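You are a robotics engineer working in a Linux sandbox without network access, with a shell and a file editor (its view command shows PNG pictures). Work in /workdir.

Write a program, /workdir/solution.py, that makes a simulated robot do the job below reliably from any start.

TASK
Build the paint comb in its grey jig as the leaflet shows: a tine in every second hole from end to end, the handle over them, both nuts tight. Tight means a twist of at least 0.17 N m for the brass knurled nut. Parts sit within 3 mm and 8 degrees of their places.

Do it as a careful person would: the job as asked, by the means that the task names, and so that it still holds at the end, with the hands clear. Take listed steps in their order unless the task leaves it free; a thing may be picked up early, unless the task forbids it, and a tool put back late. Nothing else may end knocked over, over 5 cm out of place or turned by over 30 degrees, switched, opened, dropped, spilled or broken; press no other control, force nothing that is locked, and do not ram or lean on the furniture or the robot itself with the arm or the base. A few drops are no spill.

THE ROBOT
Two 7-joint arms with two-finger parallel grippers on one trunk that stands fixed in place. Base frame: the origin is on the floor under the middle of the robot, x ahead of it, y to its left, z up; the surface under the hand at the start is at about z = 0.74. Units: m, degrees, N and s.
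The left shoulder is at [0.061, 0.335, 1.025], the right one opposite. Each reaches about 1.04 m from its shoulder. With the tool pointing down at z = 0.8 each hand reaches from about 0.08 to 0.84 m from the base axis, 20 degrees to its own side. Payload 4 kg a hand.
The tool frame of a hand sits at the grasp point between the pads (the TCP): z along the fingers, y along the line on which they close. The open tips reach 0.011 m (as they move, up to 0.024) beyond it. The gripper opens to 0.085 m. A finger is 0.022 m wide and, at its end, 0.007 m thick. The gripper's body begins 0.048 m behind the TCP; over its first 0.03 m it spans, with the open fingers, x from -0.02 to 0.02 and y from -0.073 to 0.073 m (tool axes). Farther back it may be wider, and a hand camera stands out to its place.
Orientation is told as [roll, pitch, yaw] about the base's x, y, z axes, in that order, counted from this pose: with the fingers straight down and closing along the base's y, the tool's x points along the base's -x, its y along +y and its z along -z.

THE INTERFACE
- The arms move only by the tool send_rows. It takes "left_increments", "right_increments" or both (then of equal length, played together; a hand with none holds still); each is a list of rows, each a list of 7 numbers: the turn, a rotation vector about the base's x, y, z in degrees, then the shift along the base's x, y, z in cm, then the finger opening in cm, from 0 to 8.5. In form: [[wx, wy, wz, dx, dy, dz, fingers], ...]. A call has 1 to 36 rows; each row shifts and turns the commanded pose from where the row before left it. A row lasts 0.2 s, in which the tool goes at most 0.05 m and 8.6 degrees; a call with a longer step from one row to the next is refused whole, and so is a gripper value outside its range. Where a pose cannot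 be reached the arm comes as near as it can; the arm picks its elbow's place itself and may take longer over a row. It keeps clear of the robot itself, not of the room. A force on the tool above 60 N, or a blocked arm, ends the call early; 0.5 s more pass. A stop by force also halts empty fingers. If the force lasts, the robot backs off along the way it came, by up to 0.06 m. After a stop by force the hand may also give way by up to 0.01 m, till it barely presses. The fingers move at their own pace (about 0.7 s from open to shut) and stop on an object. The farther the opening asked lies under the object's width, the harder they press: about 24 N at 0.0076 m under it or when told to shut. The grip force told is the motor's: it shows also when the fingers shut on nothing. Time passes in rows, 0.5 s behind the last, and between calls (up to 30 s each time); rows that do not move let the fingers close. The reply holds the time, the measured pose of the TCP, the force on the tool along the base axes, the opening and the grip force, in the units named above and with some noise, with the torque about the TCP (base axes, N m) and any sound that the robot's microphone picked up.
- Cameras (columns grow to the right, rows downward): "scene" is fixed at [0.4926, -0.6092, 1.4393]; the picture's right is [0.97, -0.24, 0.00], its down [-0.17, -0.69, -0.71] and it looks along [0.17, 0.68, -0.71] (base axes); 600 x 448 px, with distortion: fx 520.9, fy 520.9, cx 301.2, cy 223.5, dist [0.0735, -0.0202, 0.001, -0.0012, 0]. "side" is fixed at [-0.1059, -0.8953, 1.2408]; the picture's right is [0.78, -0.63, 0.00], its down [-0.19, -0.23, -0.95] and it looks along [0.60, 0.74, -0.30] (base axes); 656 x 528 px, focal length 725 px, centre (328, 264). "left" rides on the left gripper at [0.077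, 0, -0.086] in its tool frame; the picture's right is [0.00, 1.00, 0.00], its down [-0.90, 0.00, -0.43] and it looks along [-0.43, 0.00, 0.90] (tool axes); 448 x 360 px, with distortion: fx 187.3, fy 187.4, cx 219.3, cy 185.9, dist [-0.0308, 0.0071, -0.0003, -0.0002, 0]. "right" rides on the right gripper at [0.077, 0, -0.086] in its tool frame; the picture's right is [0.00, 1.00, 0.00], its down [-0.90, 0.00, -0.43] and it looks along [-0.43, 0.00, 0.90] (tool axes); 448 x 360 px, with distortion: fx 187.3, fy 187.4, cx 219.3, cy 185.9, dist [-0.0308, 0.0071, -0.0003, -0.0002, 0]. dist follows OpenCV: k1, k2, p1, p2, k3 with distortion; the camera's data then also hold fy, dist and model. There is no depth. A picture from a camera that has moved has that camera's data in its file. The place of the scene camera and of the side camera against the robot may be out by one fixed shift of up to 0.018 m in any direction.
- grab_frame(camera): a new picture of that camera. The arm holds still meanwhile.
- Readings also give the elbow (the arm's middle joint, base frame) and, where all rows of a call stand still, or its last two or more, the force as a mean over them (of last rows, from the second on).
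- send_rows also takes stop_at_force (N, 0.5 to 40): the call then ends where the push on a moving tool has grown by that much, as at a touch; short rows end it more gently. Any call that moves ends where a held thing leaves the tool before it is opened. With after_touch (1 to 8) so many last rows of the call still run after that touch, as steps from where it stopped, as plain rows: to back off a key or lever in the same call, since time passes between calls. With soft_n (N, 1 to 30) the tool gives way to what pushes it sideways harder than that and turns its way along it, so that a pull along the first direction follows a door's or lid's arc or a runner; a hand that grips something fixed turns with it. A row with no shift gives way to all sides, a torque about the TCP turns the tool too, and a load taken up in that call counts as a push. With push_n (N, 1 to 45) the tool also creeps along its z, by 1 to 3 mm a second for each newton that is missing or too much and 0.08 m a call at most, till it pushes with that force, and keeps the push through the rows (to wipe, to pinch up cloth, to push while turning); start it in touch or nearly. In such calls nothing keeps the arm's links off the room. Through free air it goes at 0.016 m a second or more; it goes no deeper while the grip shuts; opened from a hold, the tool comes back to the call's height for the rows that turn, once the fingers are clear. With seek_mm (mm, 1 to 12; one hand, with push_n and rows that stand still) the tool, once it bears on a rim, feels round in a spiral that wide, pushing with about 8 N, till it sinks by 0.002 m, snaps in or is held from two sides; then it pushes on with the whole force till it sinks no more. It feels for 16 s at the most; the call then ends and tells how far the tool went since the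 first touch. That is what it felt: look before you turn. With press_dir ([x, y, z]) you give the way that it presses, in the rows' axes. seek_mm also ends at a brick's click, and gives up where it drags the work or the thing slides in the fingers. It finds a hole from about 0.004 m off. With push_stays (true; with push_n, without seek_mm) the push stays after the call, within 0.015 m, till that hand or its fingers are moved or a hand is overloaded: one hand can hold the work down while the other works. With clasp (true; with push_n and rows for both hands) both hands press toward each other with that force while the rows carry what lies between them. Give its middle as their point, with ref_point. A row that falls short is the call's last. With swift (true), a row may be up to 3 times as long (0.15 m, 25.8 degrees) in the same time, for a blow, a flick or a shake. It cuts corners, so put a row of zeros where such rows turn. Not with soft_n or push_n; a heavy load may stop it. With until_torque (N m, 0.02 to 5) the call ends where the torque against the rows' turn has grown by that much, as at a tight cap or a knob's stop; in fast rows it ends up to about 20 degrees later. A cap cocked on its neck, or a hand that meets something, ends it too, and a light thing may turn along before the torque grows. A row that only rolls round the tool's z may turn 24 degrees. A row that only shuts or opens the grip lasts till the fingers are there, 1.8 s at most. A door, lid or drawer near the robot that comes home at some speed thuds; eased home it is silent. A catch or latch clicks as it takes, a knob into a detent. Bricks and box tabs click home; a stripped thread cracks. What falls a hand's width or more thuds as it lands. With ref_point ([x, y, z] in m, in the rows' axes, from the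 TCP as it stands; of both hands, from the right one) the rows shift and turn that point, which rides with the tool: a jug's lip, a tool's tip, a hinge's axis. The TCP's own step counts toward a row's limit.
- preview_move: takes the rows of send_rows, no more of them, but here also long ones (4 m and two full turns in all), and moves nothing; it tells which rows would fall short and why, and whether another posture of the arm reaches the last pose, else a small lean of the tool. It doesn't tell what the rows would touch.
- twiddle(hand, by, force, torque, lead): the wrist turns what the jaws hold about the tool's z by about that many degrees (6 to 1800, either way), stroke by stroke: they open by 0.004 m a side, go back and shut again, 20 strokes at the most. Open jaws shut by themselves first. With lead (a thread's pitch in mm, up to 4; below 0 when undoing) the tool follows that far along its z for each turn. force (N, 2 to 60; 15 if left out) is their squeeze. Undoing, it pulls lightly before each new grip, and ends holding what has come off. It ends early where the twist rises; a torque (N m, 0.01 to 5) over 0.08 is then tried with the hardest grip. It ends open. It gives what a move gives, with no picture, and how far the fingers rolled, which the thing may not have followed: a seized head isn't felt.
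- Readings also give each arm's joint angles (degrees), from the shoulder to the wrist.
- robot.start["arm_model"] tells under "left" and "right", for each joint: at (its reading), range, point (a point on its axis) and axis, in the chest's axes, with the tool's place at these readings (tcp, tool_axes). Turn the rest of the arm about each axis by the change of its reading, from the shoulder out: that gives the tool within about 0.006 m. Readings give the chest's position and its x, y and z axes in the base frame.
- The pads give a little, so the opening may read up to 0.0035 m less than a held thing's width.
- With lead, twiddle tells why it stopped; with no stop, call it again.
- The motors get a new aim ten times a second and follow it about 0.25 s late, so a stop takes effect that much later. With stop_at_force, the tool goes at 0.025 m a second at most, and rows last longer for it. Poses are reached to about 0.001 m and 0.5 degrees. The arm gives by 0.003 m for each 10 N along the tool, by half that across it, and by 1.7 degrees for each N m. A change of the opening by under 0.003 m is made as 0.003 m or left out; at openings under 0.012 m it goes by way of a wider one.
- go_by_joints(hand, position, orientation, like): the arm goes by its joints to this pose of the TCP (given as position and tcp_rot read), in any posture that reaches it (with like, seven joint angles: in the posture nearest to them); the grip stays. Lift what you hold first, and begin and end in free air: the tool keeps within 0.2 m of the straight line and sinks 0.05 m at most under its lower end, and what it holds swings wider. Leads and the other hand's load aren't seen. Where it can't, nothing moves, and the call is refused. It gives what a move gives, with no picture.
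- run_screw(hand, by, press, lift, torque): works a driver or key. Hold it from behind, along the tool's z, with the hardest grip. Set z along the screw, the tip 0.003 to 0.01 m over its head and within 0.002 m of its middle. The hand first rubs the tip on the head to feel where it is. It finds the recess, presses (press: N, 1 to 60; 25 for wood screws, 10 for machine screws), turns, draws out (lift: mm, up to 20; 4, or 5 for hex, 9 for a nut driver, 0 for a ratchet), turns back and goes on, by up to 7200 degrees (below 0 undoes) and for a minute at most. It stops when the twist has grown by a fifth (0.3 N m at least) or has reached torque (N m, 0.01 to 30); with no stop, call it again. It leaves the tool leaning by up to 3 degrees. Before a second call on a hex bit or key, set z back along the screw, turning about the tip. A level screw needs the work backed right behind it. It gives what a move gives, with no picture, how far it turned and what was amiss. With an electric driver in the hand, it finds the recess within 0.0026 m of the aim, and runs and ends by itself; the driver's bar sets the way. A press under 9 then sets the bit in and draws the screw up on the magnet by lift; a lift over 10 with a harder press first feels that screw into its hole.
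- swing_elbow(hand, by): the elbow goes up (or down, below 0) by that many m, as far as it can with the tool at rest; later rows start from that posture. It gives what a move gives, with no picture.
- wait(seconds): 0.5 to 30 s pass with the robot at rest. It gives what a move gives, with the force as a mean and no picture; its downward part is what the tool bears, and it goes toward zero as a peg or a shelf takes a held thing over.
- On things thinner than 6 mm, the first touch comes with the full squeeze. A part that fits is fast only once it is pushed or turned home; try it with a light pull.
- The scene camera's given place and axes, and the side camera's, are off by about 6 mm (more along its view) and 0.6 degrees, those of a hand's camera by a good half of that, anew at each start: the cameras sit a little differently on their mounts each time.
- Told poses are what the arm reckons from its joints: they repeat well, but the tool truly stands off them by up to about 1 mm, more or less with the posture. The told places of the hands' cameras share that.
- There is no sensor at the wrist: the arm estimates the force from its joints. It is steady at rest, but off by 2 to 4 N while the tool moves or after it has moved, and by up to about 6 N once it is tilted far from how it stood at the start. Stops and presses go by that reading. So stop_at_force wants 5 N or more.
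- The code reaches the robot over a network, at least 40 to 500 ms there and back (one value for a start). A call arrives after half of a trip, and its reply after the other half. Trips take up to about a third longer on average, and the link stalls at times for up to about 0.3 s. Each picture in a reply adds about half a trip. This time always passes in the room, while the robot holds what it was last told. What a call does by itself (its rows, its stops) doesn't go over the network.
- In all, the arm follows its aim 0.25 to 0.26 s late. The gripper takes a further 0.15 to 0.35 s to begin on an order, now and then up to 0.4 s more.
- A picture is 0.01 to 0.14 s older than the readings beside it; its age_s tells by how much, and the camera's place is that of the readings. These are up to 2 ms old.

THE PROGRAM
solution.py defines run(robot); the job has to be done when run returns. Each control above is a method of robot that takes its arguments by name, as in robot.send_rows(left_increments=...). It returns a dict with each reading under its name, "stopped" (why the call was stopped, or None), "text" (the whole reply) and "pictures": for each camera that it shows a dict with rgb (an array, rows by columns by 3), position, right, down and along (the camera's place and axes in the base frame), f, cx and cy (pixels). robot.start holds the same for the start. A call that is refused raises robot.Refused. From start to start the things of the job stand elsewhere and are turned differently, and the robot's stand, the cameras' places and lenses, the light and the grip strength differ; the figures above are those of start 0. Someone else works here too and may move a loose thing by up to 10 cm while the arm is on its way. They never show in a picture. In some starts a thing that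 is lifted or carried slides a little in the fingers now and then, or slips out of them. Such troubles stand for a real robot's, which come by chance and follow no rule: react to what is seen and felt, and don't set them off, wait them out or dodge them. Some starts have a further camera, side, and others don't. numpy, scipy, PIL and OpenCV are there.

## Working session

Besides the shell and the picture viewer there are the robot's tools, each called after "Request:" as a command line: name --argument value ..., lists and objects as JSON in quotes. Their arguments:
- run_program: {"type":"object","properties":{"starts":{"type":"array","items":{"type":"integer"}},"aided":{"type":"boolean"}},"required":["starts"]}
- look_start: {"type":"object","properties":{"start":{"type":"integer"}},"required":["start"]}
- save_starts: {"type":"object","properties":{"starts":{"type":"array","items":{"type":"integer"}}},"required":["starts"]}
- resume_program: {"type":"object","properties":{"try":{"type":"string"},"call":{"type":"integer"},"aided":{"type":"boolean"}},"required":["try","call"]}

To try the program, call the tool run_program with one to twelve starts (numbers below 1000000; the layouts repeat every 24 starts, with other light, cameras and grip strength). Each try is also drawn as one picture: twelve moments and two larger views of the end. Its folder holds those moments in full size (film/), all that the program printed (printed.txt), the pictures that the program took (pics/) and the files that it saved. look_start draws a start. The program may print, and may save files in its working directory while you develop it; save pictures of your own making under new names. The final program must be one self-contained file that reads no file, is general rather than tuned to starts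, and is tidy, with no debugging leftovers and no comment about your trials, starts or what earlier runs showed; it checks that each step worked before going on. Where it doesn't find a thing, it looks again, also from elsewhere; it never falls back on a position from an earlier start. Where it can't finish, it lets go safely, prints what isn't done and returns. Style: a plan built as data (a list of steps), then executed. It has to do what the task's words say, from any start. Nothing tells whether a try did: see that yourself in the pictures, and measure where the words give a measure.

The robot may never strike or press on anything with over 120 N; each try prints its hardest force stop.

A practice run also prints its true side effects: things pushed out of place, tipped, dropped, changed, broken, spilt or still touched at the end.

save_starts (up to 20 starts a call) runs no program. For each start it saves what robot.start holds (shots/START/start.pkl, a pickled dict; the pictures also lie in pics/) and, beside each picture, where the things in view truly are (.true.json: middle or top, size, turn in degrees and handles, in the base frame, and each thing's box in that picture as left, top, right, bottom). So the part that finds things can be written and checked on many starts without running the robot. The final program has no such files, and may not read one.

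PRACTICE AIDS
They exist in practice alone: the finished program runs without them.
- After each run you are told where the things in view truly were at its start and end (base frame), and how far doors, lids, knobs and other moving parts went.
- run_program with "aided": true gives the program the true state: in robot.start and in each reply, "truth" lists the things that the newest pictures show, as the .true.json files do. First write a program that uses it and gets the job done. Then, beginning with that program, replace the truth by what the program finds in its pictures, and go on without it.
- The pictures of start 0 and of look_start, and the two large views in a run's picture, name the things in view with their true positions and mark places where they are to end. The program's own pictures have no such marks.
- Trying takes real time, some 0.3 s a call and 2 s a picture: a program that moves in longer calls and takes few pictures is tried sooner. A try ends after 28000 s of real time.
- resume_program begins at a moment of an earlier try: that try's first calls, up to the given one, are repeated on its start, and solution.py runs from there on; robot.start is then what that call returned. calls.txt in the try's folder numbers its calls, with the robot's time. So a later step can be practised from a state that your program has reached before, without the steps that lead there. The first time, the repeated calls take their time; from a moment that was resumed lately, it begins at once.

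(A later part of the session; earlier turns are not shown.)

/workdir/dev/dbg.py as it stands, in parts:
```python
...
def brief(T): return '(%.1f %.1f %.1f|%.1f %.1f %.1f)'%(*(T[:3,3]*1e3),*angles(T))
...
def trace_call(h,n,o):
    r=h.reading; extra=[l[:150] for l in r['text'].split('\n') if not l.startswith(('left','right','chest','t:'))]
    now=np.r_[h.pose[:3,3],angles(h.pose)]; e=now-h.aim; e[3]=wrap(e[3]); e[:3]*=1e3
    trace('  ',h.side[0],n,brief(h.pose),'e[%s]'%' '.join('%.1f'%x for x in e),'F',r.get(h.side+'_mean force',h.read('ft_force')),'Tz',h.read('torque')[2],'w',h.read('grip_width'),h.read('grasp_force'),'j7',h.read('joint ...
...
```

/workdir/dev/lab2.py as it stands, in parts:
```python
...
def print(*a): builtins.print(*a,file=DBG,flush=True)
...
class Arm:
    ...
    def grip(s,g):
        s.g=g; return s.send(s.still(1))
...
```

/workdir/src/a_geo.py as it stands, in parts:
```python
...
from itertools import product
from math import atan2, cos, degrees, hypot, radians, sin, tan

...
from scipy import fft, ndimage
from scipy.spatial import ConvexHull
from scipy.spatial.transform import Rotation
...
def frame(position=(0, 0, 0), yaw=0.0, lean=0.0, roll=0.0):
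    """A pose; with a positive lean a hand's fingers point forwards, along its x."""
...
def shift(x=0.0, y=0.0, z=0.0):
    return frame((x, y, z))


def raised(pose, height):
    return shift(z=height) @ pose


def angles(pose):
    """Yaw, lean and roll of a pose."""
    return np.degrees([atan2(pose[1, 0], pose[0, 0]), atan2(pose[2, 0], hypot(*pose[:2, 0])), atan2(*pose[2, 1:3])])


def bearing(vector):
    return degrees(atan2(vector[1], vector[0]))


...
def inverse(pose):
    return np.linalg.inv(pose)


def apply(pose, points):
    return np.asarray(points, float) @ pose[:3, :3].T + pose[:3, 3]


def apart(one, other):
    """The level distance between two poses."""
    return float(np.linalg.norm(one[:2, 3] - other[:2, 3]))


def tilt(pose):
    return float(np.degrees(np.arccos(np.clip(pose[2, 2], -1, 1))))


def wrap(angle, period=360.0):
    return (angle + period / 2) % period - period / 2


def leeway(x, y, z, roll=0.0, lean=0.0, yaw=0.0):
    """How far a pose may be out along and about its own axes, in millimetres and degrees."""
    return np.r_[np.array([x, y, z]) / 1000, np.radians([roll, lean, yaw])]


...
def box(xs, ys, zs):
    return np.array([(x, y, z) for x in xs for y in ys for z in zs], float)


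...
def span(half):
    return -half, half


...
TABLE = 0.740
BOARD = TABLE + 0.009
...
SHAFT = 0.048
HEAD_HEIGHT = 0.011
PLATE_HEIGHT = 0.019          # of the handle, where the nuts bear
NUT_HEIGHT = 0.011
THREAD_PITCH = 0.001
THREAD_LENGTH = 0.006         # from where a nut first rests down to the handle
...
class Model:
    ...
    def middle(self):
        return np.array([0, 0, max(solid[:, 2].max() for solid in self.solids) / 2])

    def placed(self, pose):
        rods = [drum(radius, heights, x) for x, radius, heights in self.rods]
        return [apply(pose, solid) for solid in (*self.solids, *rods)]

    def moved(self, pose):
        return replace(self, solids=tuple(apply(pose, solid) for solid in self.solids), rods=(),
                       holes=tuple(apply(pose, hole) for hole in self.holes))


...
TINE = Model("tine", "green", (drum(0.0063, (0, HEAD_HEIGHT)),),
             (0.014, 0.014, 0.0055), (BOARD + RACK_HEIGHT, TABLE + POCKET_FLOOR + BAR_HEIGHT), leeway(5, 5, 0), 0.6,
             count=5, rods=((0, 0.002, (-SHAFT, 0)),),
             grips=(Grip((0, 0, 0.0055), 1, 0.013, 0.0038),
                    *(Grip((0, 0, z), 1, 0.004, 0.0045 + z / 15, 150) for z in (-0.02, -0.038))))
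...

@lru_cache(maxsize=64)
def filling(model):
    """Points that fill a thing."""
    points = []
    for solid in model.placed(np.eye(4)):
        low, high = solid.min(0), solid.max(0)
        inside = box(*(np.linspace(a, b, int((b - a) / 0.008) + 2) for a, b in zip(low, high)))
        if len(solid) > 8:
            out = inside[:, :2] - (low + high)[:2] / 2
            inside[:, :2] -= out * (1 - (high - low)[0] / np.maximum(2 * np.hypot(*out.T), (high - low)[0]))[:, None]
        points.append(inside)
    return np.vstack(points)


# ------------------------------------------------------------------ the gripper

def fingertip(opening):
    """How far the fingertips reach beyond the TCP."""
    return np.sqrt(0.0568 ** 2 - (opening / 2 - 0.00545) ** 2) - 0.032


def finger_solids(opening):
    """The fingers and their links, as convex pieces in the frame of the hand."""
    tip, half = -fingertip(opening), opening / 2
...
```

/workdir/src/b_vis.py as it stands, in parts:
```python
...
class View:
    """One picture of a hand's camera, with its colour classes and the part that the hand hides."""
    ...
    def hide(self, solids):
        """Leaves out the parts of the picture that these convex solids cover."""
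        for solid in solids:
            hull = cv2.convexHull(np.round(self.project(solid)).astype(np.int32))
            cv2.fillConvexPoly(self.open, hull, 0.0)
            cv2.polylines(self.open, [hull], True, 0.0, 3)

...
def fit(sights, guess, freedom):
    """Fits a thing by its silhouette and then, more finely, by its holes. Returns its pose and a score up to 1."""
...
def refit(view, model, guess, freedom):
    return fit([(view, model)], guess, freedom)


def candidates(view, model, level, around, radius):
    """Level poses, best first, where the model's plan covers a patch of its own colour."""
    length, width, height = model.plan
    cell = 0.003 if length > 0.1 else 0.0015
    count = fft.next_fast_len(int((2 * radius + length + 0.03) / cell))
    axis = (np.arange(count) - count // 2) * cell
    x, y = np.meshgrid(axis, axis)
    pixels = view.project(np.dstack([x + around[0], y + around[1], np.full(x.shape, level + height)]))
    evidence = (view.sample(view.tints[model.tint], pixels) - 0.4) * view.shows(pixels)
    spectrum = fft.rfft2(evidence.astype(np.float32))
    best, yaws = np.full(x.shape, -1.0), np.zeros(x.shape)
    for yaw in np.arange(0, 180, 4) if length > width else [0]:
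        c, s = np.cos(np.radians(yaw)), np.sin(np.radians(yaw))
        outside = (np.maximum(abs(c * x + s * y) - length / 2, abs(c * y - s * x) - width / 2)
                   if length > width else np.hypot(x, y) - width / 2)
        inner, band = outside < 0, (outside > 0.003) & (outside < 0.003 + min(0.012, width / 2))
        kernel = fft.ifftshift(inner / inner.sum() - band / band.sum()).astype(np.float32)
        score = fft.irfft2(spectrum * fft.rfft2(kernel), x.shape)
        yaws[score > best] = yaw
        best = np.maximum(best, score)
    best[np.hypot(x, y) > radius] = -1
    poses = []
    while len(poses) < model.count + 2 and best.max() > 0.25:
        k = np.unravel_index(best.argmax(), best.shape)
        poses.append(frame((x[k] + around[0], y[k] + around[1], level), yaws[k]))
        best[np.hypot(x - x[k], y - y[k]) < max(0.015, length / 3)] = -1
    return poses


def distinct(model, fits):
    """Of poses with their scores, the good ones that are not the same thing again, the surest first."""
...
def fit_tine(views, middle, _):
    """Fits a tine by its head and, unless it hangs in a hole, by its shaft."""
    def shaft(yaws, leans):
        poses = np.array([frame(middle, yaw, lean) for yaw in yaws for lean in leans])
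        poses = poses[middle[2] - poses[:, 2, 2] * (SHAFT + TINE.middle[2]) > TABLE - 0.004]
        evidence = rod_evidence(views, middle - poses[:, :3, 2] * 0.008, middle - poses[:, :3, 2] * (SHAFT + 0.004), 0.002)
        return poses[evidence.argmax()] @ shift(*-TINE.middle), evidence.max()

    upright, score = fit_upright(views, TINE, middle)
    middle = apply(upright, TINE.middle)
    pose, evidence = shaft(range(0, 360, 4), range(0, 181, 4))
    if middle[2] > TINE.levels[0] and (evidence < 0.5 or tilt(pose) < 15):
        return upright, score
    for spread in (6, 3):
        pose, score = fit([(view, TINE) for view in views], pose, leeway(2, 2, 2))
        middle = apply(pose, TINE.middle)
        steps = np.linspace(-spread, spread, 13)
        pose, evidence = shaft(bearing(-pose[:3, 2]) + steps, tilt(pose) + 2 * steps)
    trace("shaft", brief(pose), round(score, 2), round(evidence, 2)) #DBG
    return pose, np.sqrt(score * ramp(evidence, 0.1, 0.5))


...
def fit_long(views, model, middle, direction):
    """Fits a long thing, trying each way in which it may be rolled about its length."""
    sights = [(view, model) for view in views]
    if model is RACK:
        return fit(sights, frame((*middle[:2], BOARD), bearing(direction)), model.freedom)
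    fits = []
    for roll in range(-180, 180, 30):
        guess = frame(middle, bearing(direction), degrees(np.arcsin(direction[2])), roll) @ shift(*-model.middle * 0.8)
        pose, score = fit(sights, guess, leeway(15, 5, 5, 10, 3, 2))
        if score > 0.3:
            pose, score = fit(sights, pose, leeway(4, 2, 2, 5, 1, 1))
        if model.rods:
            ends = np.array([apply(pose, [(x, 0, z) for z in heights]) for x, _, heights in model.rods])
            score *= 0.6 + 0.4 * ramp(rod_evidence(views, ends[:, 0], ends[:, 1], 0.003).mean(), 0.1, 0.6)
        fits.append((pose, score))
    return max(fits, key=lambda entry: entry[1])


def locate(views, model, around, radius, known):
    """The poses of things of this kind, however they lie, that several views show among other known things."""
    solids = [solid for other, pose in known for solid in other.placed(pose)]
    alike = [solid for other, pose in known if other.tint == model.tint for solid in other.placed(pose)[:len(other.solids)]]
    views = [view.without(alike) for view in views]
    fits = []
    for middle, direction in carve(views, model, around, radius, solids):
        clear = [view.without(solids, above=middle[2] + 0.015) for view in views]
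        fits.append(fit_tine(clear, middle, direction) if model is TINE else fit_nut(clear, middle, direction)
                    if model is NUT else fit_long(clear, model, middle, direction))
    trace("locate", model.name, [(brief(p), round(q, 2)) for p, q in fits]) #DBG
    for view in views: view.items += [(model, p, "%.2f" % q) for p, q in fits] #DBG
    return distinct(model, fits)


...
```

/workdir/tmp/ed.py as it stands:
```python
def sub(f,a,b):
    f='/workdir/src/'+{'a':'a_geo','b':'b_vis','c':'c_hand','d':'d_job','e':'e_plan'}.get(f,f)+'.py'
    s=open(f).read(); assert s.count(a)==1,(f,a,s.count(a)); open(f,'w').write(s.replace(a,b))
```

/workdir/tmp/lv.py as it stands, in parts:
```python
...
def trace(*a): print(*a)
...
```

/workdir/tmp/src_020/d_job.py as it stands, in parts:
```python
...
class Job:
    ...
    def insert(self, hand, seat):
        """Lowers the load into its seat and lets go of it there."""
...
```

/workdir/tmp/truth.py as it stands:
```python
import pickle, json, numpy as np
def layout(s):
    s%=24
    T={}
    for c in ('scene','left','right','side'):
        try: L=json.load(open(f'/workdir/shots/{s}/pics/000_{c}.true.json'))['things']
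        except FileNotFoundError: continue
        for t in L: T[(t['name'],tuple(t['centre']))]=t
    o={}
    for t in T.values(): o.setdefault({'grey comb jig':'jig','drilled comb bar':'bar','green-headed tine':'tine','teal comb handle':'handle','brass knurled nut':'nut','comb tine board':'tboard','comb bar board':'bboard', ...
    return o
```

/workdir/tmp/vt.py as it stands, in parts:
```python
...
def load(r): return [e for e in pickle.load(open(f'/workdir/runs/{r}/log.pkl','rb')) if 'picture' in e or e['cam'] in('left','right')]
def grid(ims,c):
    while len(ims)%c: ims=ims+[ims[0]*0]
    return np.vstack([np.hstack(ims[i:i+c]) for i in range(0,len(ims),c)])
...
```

View /workdir/tmp/a.png

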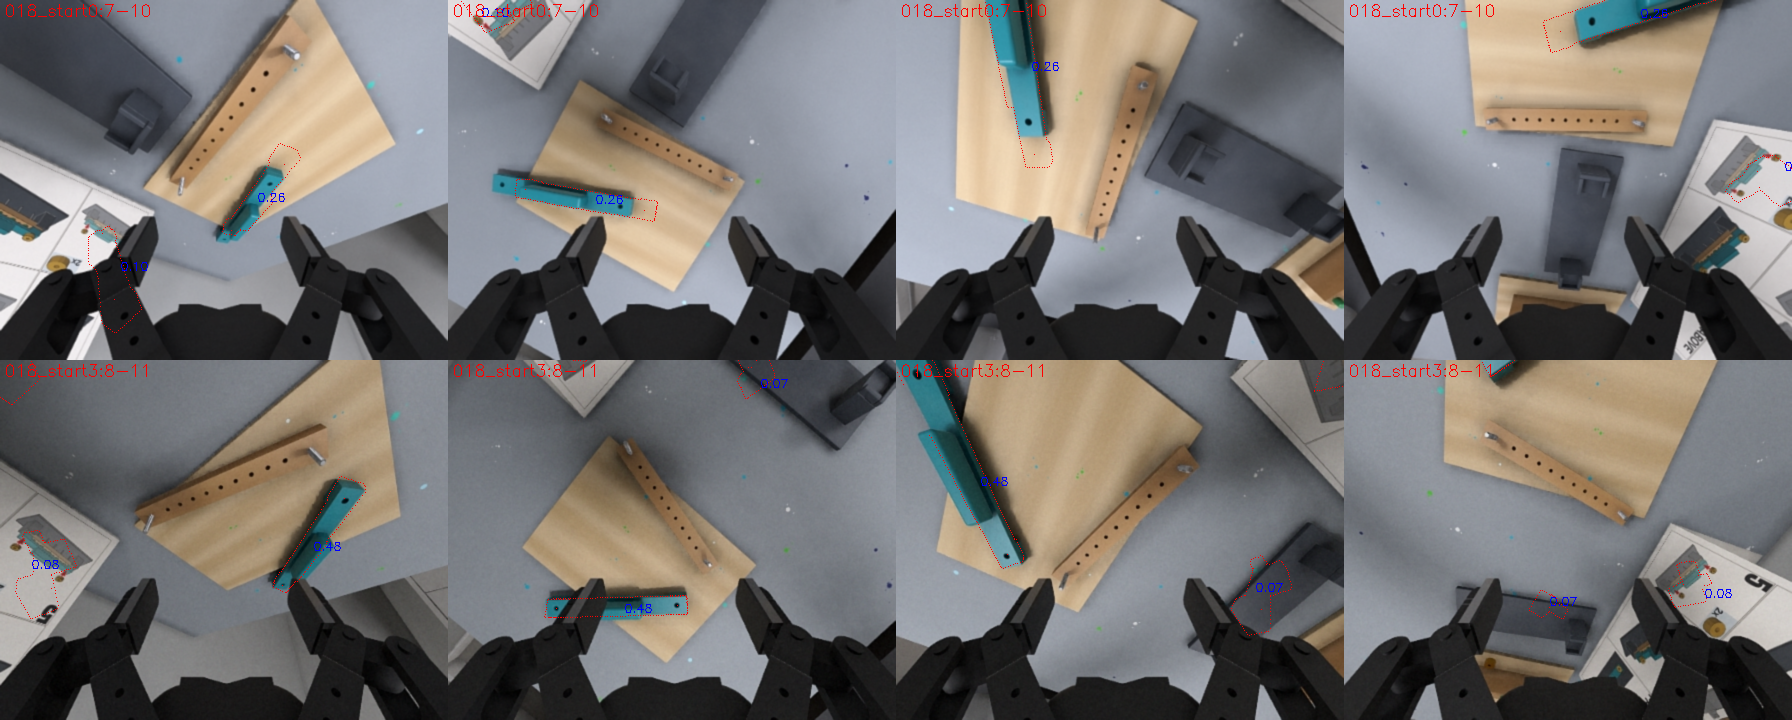

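```bash
cd /workdir && python - <<'E'
import sys; sys.path.insert(0,'tmp')
from truth import *
for s in range(24):
    o=layout(s); j=o['jig'][0]; l=o.get('leaflet',[None])[0]; b=o['bar'][0]; h=o['handle'][0]
    print(s,'jig',j['centre'][:2],j['yaw'],'| leaf',l and (np.round(np.array(l['centre'])-j['centre'],3)[:2].tolist(),l['yaw']),'| bar',b['centre'],b['tilt'],'| h',h['tilt'],'| nuts',[n['centre'] for n in o['nut']])
print(l)
import pickle
st=pickle.load(open('shots/0/start.pkl','rb'))
for s in('left','right'): print(s,st['arm_model'][s]['range'],st['arm_model'][s]['at'])
E
```

```text
0 jig [0.628, 0.05] -90.0 | leaf None | bar [0.578, 0.228, 0.772] 0 | h 3 | nuts [[0.57, -0.277, 0.754], [0.681, -0.244, 0.754]]
1 jig [0.678, 0.15] -90.0 | leaf None | bar [0.661, 0.422, 0.772] 0 | h 0 | nuts [[0.616, -0.17, 0.754], [0.709, -0.06, 0.754]]
2 jig [0.678, 0.15] -90.0 | leaf ([0.261, 0.012], -89.0) | bar [0.68, 0.403, 0.772] 0 | h 3 | nuts [[0.629, -0.223, 0.754], [0.735, -0.212, 0.754]]
3 jig [0.624, 0.044] -173.0 | leaf None | bar [0.611, 0.322, 0.772] 0 | h 3 | nuts [[0.578, -0.117, 0.754], [0.683, -0.212, 0.754]]
4 jig [0.728, 0.1] -90.0 | leaf None | bar [0.736, 0.282, 0.754] 90 | h 0 | nuts [[0.666, -0.266, 0.754], [0.765, -0.273, 0.754]]
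5 jig [0.668, 0.065] 166.0 | leaf None | bar [0.632, 0.348, 0.772] 0 | h 0 | nuts [[0.628, -0.195, 0.754], [0.742, -0.064, 0.754]]
6 jig [0.629, 0.077] -148.0 | leaf ([0.271, 0.016], -91.0) | bar [0.612, 0.292, 0.772] 0 | h 3 | nuts [[0.579, -0.108, 0.754], [0.678, -0.245, 0.754]]
7 jig [0.728, 0.1] -90.0 | leaf None | bar [0.73, 0.299, 0.772] 0 | h 3 | nuts [[0.673, -0.209, 0.754], [0.768, -0.231, 0.754]]
8 jig [0.684, 0.16] 21.0 | leaf None | bar [0.671, 0.466, 0.772] 0 | h 0 | nuts [[0.618, -0.146, 0.754], [0.729, -0.142, 0.754]]
9 jig [0.678, 0.25] -90.0 | leaf ([0.265, 0.0], -90.0) | bar [0.65, 0.486, 0.772] 0 | h 0 | nuts [[0.631, -0.077, 0.754], [0.728, -0.095, 0.754]]
10 jig [0.677, 0.07] -177.0 | leaf None | bar [0.615, 0.375, 0.772] 0 | h 3 | nuts [[0.615, -0.165, 0.754], [0.715, -0.125, 0.754]]
11 jig [0.678, 0.1] -90.0 | leaf None | bar [0.678, 0.377, 0.772] 0 | h 0 | nuts [[0.616, -0.22, 0.754], [0.713, -0.109, 0.754]]
12 jig [0.628, 0.1] -90.0 | leaf None | bar [0.578, 0.334, 0.772] 0 | h 3 | nuts [[0.584, -0.118, 0.754], [0.672, -0.119, 0.754]]
13 jig [0.628, 0.05] -90.0 | leaf None | bar [0.567, 0.324, 0.772] 0 | h 0 | nuts [[0.576, -0.282, 0.754], [0.674, -0.245, 0.754]]
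14 jig [0.678, 0.15] -90.0 | leaf None | bar [0.679, 0.423, 0.772] 0 | h 3 | nuts [[0.616, -0.025, 0.745], [0.714, -0.219, 0.754]]
15 jig [0.678, 0.15] -90.0 | leaf None | bar [0.675, 0.554, 0.772] 0 | h 0 | nuts [[0.623, -0.179, 0.754], [0.723, -0.175, 0.754]]
16 jig [0.628, 0.15] -90.0 | leaf ([0.249, 0.013], -92.0) | bar [0.568, 0.411, 0.772] 0 | h 0 | nuts [[0.573, -0.189, 0.754], [0.676, -0.212, 0.754]]
17 jig [0.628, 0.25] -90.0 | leaf ([0.265, 0.01], -92.0) | bar [0.563, 0.54, 0.772] 0 | h 0 | nuts [[0.605, -0.142, 0.754], [0.705, -0.139, 0.754]]
18 jig [0.678, 0.05] -90.0 | leaf None | bar [0.625, 0.311, 0.772] 0 | h 0 | nuts [[0.621, -0.273, 0.754], [0.716, -0.218, 0.754]]
19 jig [0.628, 0.2] -90.0 | leaf None | bar [0.594, 0.397, 0.772] 0 | h 3 | nuts [[0.578, -0.145, 0.754], [0.673, -0.015, 0.754]]
20 jig [0.678, 0.2] -90.0 | leaf None | bar [0.685, 0.404, 0.772] 0 | h 0 | nuts [[0.625, -0.174, 0.754], [0.725, -0.169, 0.754]]
21 jig [0.628, 0.15] -90.0 | leaf None | bar [0.647, 0.327, 0.77] 12 | h 3 | nuts [[0.582, -0.051, 0.754], [0.687, -0.151, 0.754]]
22 jig [0.674, 0.17] 165.0 | leaf None | bar [0.676, 0.446, 0.772] 0 | h 3 | nuts [[0.621, -0.133, 0.754], [0.721, -0.136, 0.754]]
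23 jig [0.728, 0.15] -90.0 | leaf None | bar [0.684, 0.381, 0.772] 0 | h 3 | nuts [[0.675, -0.226, 0.754], [0.775, -0.229, 0.754]]
None
left [[-175.0, 175.0], [-126.0, 126.0], [-175.0, 175.0], [2.0, 145.0], [-175.0, 175.0], [-117.0, 117.0], [-175.0, 175.0]] [6.44, 19.51, -29.69, 84.66, 9.72, 78.42, 143.35]
right [[-175.0, 175.0], [-126.0, 126.0], [-175.0, 175.0], [2.0, 145.0], [-175.0, 175.0], [-117.0, 117.0], [-175.0, 175.0]] [-51.17, 34.41, -89.82, 89.32, 34.42, 90.44, 141.69]
```

```bash
cd /workdir && grep -h -a -i "preview" -r runs/*/calls.txt | head -3; grep -a -h "fall short\|in reach" -r runs/*/printed.txt runs/*/debug.txt | cut -c1-420 | sort | uniq | awk 'NR%9==1' | head -8
```

```text
87 199.6 s preview_move
88 199.8 s preview_move
87 199.6 s preview_move
{'stopped': None, 'text': 'every row is in reach', 'every row is in reach': '', 'truth': [{'name': 'grey comb jig', 'centre': [0.678, 0.15, 0.77], 'size': [0.27, 0.1, 0.061], 'yaw': -90.0, 'tilt': 0, 'foot_top_z': [0.74, 0.801]}, {'name': 'drilled comb bar', 'centre': [0.678, 0.151, 0.815], 'size': [0.22, 0.028, 0.047], 'yaw': -90.0, 'tilt': 0, 'foot_top_z': [0.792, 0.839]}, {'name': 'green-headed tine', 'centre': [0
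```

```bash
cd /workdir && grep -a -h -o "[^']*would fall short[^']*" -r runs/*/printed.txt runs/*/debug.txt | cut -c1-420 | sort | uniq | awk 'NR%5==1' | head -6; python - <<'E'
import sys; sys.path.insert(0,'tmp')
from truth import *
print(layout(2)['leaflet'])
import pickle
st=pickle.load(open('shots/0/start.pkl','rb'))
np.set_printoptions(precision=4,suppress=True)
for k,v in st['arm_model']['right'].items(): print(k,np.array(v))
E
```

```text
left hand would fall short: row 2, 3 (row 2: joint 7 at its end (1 is at the shoulder); short by 0.0 m and 66.0 degrees; no clear posture reaches the last pose from here)
[{'name': 'comb leaflet', 'centre': [0.939, 0.162, 0.873], 'size': [0.42, 0.193, 0.265], 'yaw': -89.0, 'tilt': 0, 'foot_top_z': [0.74, 1.005], 'box': [334, 164, 493, 319]}]
at [-51.17  34.41 -89.82  89.32  34.42  90.44 141.69]
range [[-175.  175.]
 [-126.  126.]
 [-175.  175.]
 [   2.  145.]
 [-175.  175.]
 [-117.  117.]
 [-175.  175.]]
point [[ 0.06   -0.33   -0.1284]
 [ 0.0558 -0.3334  0.    ]
 [ 0.1254 -0.43    0.1736]
 [ 0.1967 -0.5185  0.3507]
 [ 0.3569 -0.3852  0.356 ]
 [ 0.44   -0.3194  0.3569]
 [ 0.4399 -0.3193  0.1894]]
axis [[ 0.      0.      1.    ]
 [ 0.779   0.627   0.    ]
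 [-0.3543  0.4402 -0.825 ]
 [-0.5149  0.6446  0.5651]
 [-0.7848 -0.6198 -0.0081]
 [-0.6198  0.7848 -0.0001]
 [-0.0003 -0.0001  1.    ]]
slides [False False False False False False False]
tcp [ 0.4399 -0.3192  0.0474]
tool_axes [[-1.      0.0002 -0.0003]
 [ 0.0002  1.      0.0001]
 [ 0.0003  0.0001 -1.    ]]
```

```bash
cd /workdir && python - <<'E'
exec(open('tmp/ed.py').read())
sub('a','''@lru_cache
def gripper_faces(opening):
    body = box(span(0.045), span(0.045), (0.08, 0.25))
    camera = box((-0.105, -0.04), span(0.045), (0.072, 0.125))
    return [np.unique(ConvexHull(solid).equations.round(6), axis=0)
            for solid in finger_solids(opening) + [body, camera]]


def clearance(hand_pose, opening, points):
    """The distance from the gripper to the nearest of the points."""
    local = apply(inverse(hand_pose), points)
    return min((local @ faces[:, :3].T + faces[:, 3]).max(1).min(initial=1.0) for faces in gripper_faces(opening))
''','''@lru_cache
def gripper_hulls(opening):
    body = box(span(0.045), span(0.045), (0.08, 0.25))
    camera = box((-0.105, -0.04), span(0.045), (0.072, 0.125))
    return [(solid, np.unique(ConvexHull(solid).equations.round(6), axis=0))
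            for solid in finger_solids(opening) + [body, camera]]


def lowest(solids):
    return min(solid[:, 2].min() for solid in solids)


def underside(hand_pose, opening):
    """The height of the gripper's lowest point."""
    return lowest(apply(hand_pose, solid) for solid, _ in gripper_hulls(opening))


def clearance(hand_pose, opening, points):
    """The distance from the gripper to the nearest of the points, up to a centimetre; those under it do not count."""
    local = apply(inverse(hand_pose), points[points[:, 2] > underside(hand_pose, opening) - 0.001])
    local = local[(abs(local[:, 1]) < 0.09) & (abs(local[:, 0] + 0.03) < 0.085)]
    return min((faces[:, :3] @ local.T + faces[:, 3:]).max(0).min(initial=0.01) for _, faces in gripper_hulls(opening))
''')
sub('a','''def tilt(pose):''','''def turn_between(one, other):
    return degrees(acos(np.clip((np.sum(one[:3, :3] * other[:3, :3]) - 1) / 2, -1, 1)))


def tilt(pose):''')
sub('a','return float(np.degrees(np.arccos(np.clip(pose[2, 2], -1, 1))))','return degrees(acos(np.clip(pose[2, 2], -1, 1)))')
sub('a','from math import atan2,','from math import acos, asin, atan2,')
sub('a','import ConvexHull','import ConvexHull, cKDTree')
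sub('a','''HEAD_HEIGHT = 0.011
''','''HEAD_HEIGHT = 0.011
LYING_TILT = 84.5             # of a tine that lies on its head's rim and its tip
LYING_HEIGHT = 0.0068         # of the middle of its head then
''')
sub('b','''def candidates(view''','''def recheck(view, model, pose, freedom):
    """Fits a thing again, however it lies, with a freedom that is counted from the level."""
    level = frame(pose[:3, 3], angles(pose)[0])
    lie = inverse(level) @ pose
    found, score = refit(view, model.moved(lie), level, freedom)
    return found @ lie, score


def candidates(view''')
sub('b','''    trace("shaft", brief(pose), round(score, 2), round(evidence, 2)) #DBG
    return pose,''','''    trace("shaft", brief(pose), round(tilt(pose), 1), round(middle[2] * 1000, 1), round(score, 2), round(evidence, 2)) #DBG
    level = min((TABLE, BOARD), key=lambda level: abs(level + LYING_HEIGHT - middle[2]))
    if abs(level + LYING_HEIGHT - middle[2]) < 0.003:
        lean = LYING_TILT if abs(tilt(pose) - LYING_TILT) < 7 else tilt(pose)
        pose = frame((*middle[:2], level + LYING_HEIGHT), bearing(-pose[:3, 2]), lean) @ shift(*-TINE.middle)
    return pose,''')
sub('b','''    fits = []
    for roll in range(-180, 180, 30):
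        guess = frame(middle, bearing(direction), degrees(np.arcsin(direction[2])), roll) @ shift(*-model.middle * 0.8)
        pose, score = fit(sights, guess, leeway(15, 5, 5, 10, 3, 2))
        if score > 0.3:
            pose, score = fit(sights, pose, leeway(4, 2, 2, 5, 1, 1))
''','''    fits = []
    for roll in (0, 90, -90, 30, -30, 60, -60, 120, -120, 150, -150, 180):
        guess = frame(middle, bearing(direction), degrees(asin(direction[2])), roll) @ shift(*-model.middle * 0.8)
        pose, score = fit(sights, guess, leeway(15, 5, 5, 10 if roll else 0, 3, 2))
        if score > 0.2:
            pose, score = fit(sights, pose, leeway(6, 2, 2, 5 if roll else 0, 1, 1))
''')
sub('b','''        fits.append((pose, score))
    return max(fits, key=lambda entry: entry[1])
''','''        fits.append((pose, score if roll else score + 0.1 * score))
        if fits[0][1] > 0.85:
            break
    return max(fits, key=lambda entry: entry[1])
''')
sub('b','''"""The poses of things of this kind, however they lie, that several views show among other known things."""''',
'''"""Poses and scores of things of this kind, however they lie, that several views show among known things."""''')
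sub('b','''    for view in views: view.items += [(model, p, "%.2f" % q) for p, q in fits] #DBG
    return distinct(model, fits)
''','''    for view in views: view.items += [(model, p, "%.2f" % q) for p, q in fits] #DBG
    return fits
''')
E
cat > src/c_hand.py <<'E'
# ------------------------------------------------------------------ moving

class Setback(Exception):
    """Something went wrong that another attempt may put right."""


class Slip(Setback):
    def __init__(self, model, pose):
        super().__init__(f"the {model.name} slipped out of the fingers")
        self.model, self.pose = model, pose


class Hand:
    """One arm. Its aim is the commanded x, y, z, yaw, lean and roll, with the yaw not wrapped."""

    REACH = 0.718             # from the shoulder to the wrist
    WRIST = 0.3095            # from the wrist to the TCP
    GRID = np.array([0.001, 0.001, 0.001, 0.5, 0.5, 0.5])

    def __init__(self, robot, side):
        self.robot, self.side, self.reading = robot, side, robot.start
        self.outwards = 1 if side == "left" else -1
        self.shoulder = np.array([0.061, 0.335 * self.outwards, 1.025])
        roll_axis = robot.start["arm_model"][side]["axis"][-1][2]
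        self.winding = -np.sign(roll_axis * self.read("joint angles")[-1])
        self.opening = 0.085
        self.mount = np.eye(4)
        self.load = self.held = None          # the model in the fingers, and its pose in the hand's frame
        self.width = 0.0                      # at which the fingers last stopped
        self.asked = []                       # steep poses, and whether the arm can take them up
        self.aim = np.zeros(6)
        self.resync()

    def read(self, name):
        return self.reading[f"{self.side}_{name}"]

    @property
    def pose(self):
        roll, pitch, yaw = self.read("tcp_rot")
        return frame(self.read("position"), yaw, -pitch, roll)

    @property
    def aimed(self):
        return frame(self.aim[:3], *self.aim[3:])

    def look(self):
        picture = self.robot.grab_frame(camera=self.side)["pictures"][self.side]
        return View(picture, self.pose, self.read("grip_width"), self.mount)

    def examine(self):
        """Measures whether the load has slid in the fingers. Returns the view, with the load left out."""
        view = self.look()
        if self.load:
            before = self.pose @ self.held
            freedom = leeway(0, 0.5, 4) if self.load.is_round else leeway(5, 0.7, 3, 0, 4, 0.7)
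            pose, score = recheck(view, self.load, before, freedom)
            trace("held", self.load.name, brief(inverse(before) @ pose), round(score, 2), "abs", brief(inverse(self.pose) @ pose)) #DBG
            view.items.append((self.load, pose, "%.2f" % score)) #DBG
            if score > 0.35 and (pose[2, 3] < before[2, 3] - 0.002 or not self.load.is_round):
                self.held = inverse(self.pose) @ pose
            view.hide(self.load.placed(self.pose @ self.held))
        return view

    # What the arm can do

    def free_yaw(self, position):
        """The yaw at which the wrist has as much room to roll one way as the other."""
        return bearing(position[:2] - self.shoulder[:2]) + 180 * self.winding

    def twist(self, pose):
        return wrap(bearing(pose[:2, 0]) - self.free_yaw(pose[:3, 3]) + 10 * self.winding) - 10 * self.winding

    def shortfall(self, pose):
        """The level shift that would bring a pose within reach."""
        arm = pose[:3, 3] + self.WRIST * pose[:3, 2] - self.shoulder
        level = hypot(*arm[:2])
        excess = max(level - max(self.REACH ** 2 - arm[2] ** 2, 0) ** 0.5, 0)
        return arm * (1, 1, 0) * -excess / level

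    def reaches(self, pose):
        return not self.shortfall(pose).any() and abs(self.twist(pose)) < 152

    def nearest(self, pose):
        return shift(*self.shortfall(pose)) @ pose

    def manages(self, pose):
        """Asks the robot whether the arm can go from here to a pose, unless it has asked about one much like it."""
        for other, answer in self.asked:
            if apart(pose, other) < 0.03 and turn_between(pose, other) < (3 if answer else 12):
                return answer
        way = [self.nearest(frame(point[:3], *point[3:])) for point in np.linspace(self.aim, self.aim_for(pose), 17)]
        rows = [self.row(before, after) for before, after in zip(way, way[1:])]
        text = self.robot.preview_move(**{f"{self.side}_increments": rows})["text"]
        trace("preview", self.side, brief(pose), text[:230]) #DBG
        self.asked.append((pose, "fall short" not in text))
        return self.asked[-1][1]

    # Rows and calls

    def resync(self, slack=0.0):
        """Takes over those parts of the measured pose that are off by more than slack steps of the grid.

        Returns the largest of these errors.
        """
        error = np.r_[self.pose[:3, 3], angles(self.pose)] - self.aim
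        error[3] = wrap(error[3])
        steps = np.round(error / self.GRID) * (abs(error / self.GRID) > slack)
        self.aim = self.aim + steps * self.GRID
        return abs(steps).max()

    def aim_for(self, pose):
        aim = np.r_[pose[:3, 3], self.free_yaw(pose[:3, 3]) + self.twist(pose), angles(pose)[1:]]
        return np.round(aim / self.GRID) * self.GRID

    def row(self, before, after, share=1.0):
        turn = Rotation.from_matrix(after[:3, :3] @ before[:3, :3].T).as_rotvec(degrees=True)
        return (share * np.r_[turn, 100 * (after - before)[:3, 3]]).tolist() + [100 * float(self.opening)]

    def rows_to(self, pose, pace=0.04, keep_in_reach=False):
        goal = self.aim_for(pose)
        change = goal - self.aim
        distance = np.linalg.norm(change[:3])
        only_rolls = distance < 0.003 and not goal[4:].any() and not self.aim[4:].any()
        most_turn = 20 if only_rolls else 8.4
        count = int(np.ceil(max(distance / pace, np.linalg.norm(change[3:]) / most_turn) - 1e-6))
        way = [frame(point[:3], *point[3:]) for point in np.linspace(self.aim, goal, count + 1)]
        if keep_in_reach:
            way[1:-1] = [self.nearest(point) for point in way[1:-1]]
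        rows = []
        for before, after in zip(way, way[1:]):
            parts = 1 + int(max(turn_between(before, after) / (most_turn + 0.1),
                                np.linalg.norm((after - before)[:3, 3]) / 0.049))
            rows += [self.row(before, after, 1 / parts)] * parts
        self.aim = goal
        return rows

    def still(self, count=1):
        return [[0.0] * 6 + [100 * float(self.opening)]] * count

    def send(self, rows, **options):
        """Plays rows. Returns whether they were stopped."""
        for first in range(0, len(rows), 36):
            self.reading = self.robot.send_rows(**{f"{self.side}_increments": rows[first:first + 36]}, **options)
            trace_call(self, len(rows[first:first + 36]), options) #DBG
            stopped = self.reading["stopped"]
            if stopped:
                self.resync()
            if self.load and (self.read("grip_width") < (self.width + self.opening) / 2 or "left the" in (stopped or "")):
                model, self.load = self.load, None
                raise Slip(model, self.pose @ self.held)
            if stopped:
                return True
        return False

    def run(self, rows):
        if self.send(rows):
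            raise Setback(f"the {self.side} arm was stopped: {self.reading['stopped']}")

    # Motions

    def move(self, pose, pace=0.04):
        """A straight move through free air that comes to rest on the pose."""
        for _ in range(3):
            self.run(self.rows_to(pose, pace) + self.still(2))
            error = self.resync(np.array([0.75, 0.75, 1.5, 1.5, 1.3, 1.3]))
            if not error:
                return
        if error > 3:
            raise Setback(f"the {self.side} arm fell short")

    def hang(self, pose):
        """How far the gripper and its load reach under the TCP."""
        solids = self.load.placed(pose @ self.held) if self.load else []
        return pose[2, 3] - min([underside(pose, self.opening)] + [lowest([solid]) for solid in solids])

    def travel(self, pose, opening=None, over=0.90):
        """Goes to a pose, or as near as it reaches, with the gripper and its load passing over a height."""
        self.opening = opening or self.opening
        way = [pose]
        if apart(self.aimed, pose) > 0.02 or turn_between(self.aimed, pose) > 20:
            cruise = over + max(self.hang(self.aimed), self.hang(pose))
            way = [raised(end, max(cruise - end[2, 3], 0)) for end in (self.aimed, pose)] + way
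        self.run(sum((self.rows_to(self.nearest(point), keep_in_reach=True) for point in way), []) + self.still(2))
        self.resync(2.0)

    def feel(self, pose, pace=0.002, force=6):
        """Moves down to a pose unless something is in the way. Returns the height left."""
        for _ in range(4):
            before = self.pose[2, 3]
            stopped = self.send(self.rows_to(pose, pace), stop_at_force=force)
            if not stopped or before - self.pose[2, 3] < 0.001:
                break
        return self.pose[2, 3] - pose[2, 3]

    def rise(self, height, pace=0.015):
        self.run(self.rows_to(raised(self.aimed, height), pace))

    def back_off(self, distance):
        self.run(self.rows_to(self.nearest(self.aimed @ shift(z=distance)), 0.015))

    def shut_on(self, grip):
        """Shuts the fingers. Returns whether they stopped at the grip's width."""
        self.opening = max(grip.width - 0.010, 0.0)
        self.run(self.still())
        self.width = self.read("grip_width")
        return -0.003 < self.width - grip.width < 0.005

    def release(self, play=0.008):
        self.load = None
        self.opening = min(self.width + play, 0.085)
        self.run(self.still())

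    def lookouts(self):
        """Poses from which the camera overlooks the table."""
        for x, y in ((0.59, 0.36), (0.56, 0.10), (0.56, 0.62), (0.42, 0.25)) if self.side == "left" else \
                ((0.58, -0.15), (0.54, 0.08), (0.58, -0.36), (0.42, -0.10)):
            position = np.array([x, y, 1.05])
            yield frame(position, self.free_yaw(position) - 155 * self.winding)

    def circle(self, around, stations):
        """Views of a place. A station is the wrist's twist, how far the TCP is ahead, its height and its lean."""
        if self.twist(self.aimed) * self.winding > 0:
            stations = stations[::-1]
        views = []
        for twist, ahead, height, lean in stations:
            place = frame((*around[:2, 3], height), self.free_yaw(around[:3, 3]) + twist * self.winding)
            self.travel(place @ frame((ahead, 0, 0), lean=lean), 0.085, 0.87)
            views.append(self.look())
        return views

    def park(self):
        position = np.array([0.41, 0.48 * self.outwards, 1.02])
        if np.linalg.norm(self.aim[:3] - position) > 0.01:
            self.travel(frame(position, self.free_yaw(position) + np.clip(self.twist(self.pose), -120, 120)))


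E
for a in "bar left" "handle left"; do set -- $a; echo "== $a"; python tmp/lo.py $1 '018*,020*' $2 2>&1 | cut -c1-200; done
```

```text
== bar left
10:7 0.5s [t0 1 [-2 -1  5] 0.86]
12:11 0.5s [t0 0 [0 0 9] 0.92]
== handle left
0:7 5.8s [t3 3 [-30 -12  -3] 0.31]
10:7 5.3s [t3 2 [-1  1  4] 0.95]
12:11 0.7s [t3 3 [0 1 6] 0.95]
2:7 4.2s [t3 2 [ 1  0 -2] 1.02]
3:8 6.7s [t3 2 [ 0 -1 -1] 0.70]
6:7 6.5s [t3 2 [ 0  1 -1] 1.05]
7:7 3.7s [t3 2 [ 0  0 -3] 0.97]
12:7 0.5s [t3 2 [ 0  0 -1] 1.01]
14:6 0.4s [t3 3 [ 0  1 -1] 0.93]
2:6 3.8s [t3 3 [0 0 0] 1.03]
30:6 3.9s [t3 3 [-2 -1 -1] 0.95]
7:6 1.0s [t3 3 [-1  0 -2] 0.96]
```

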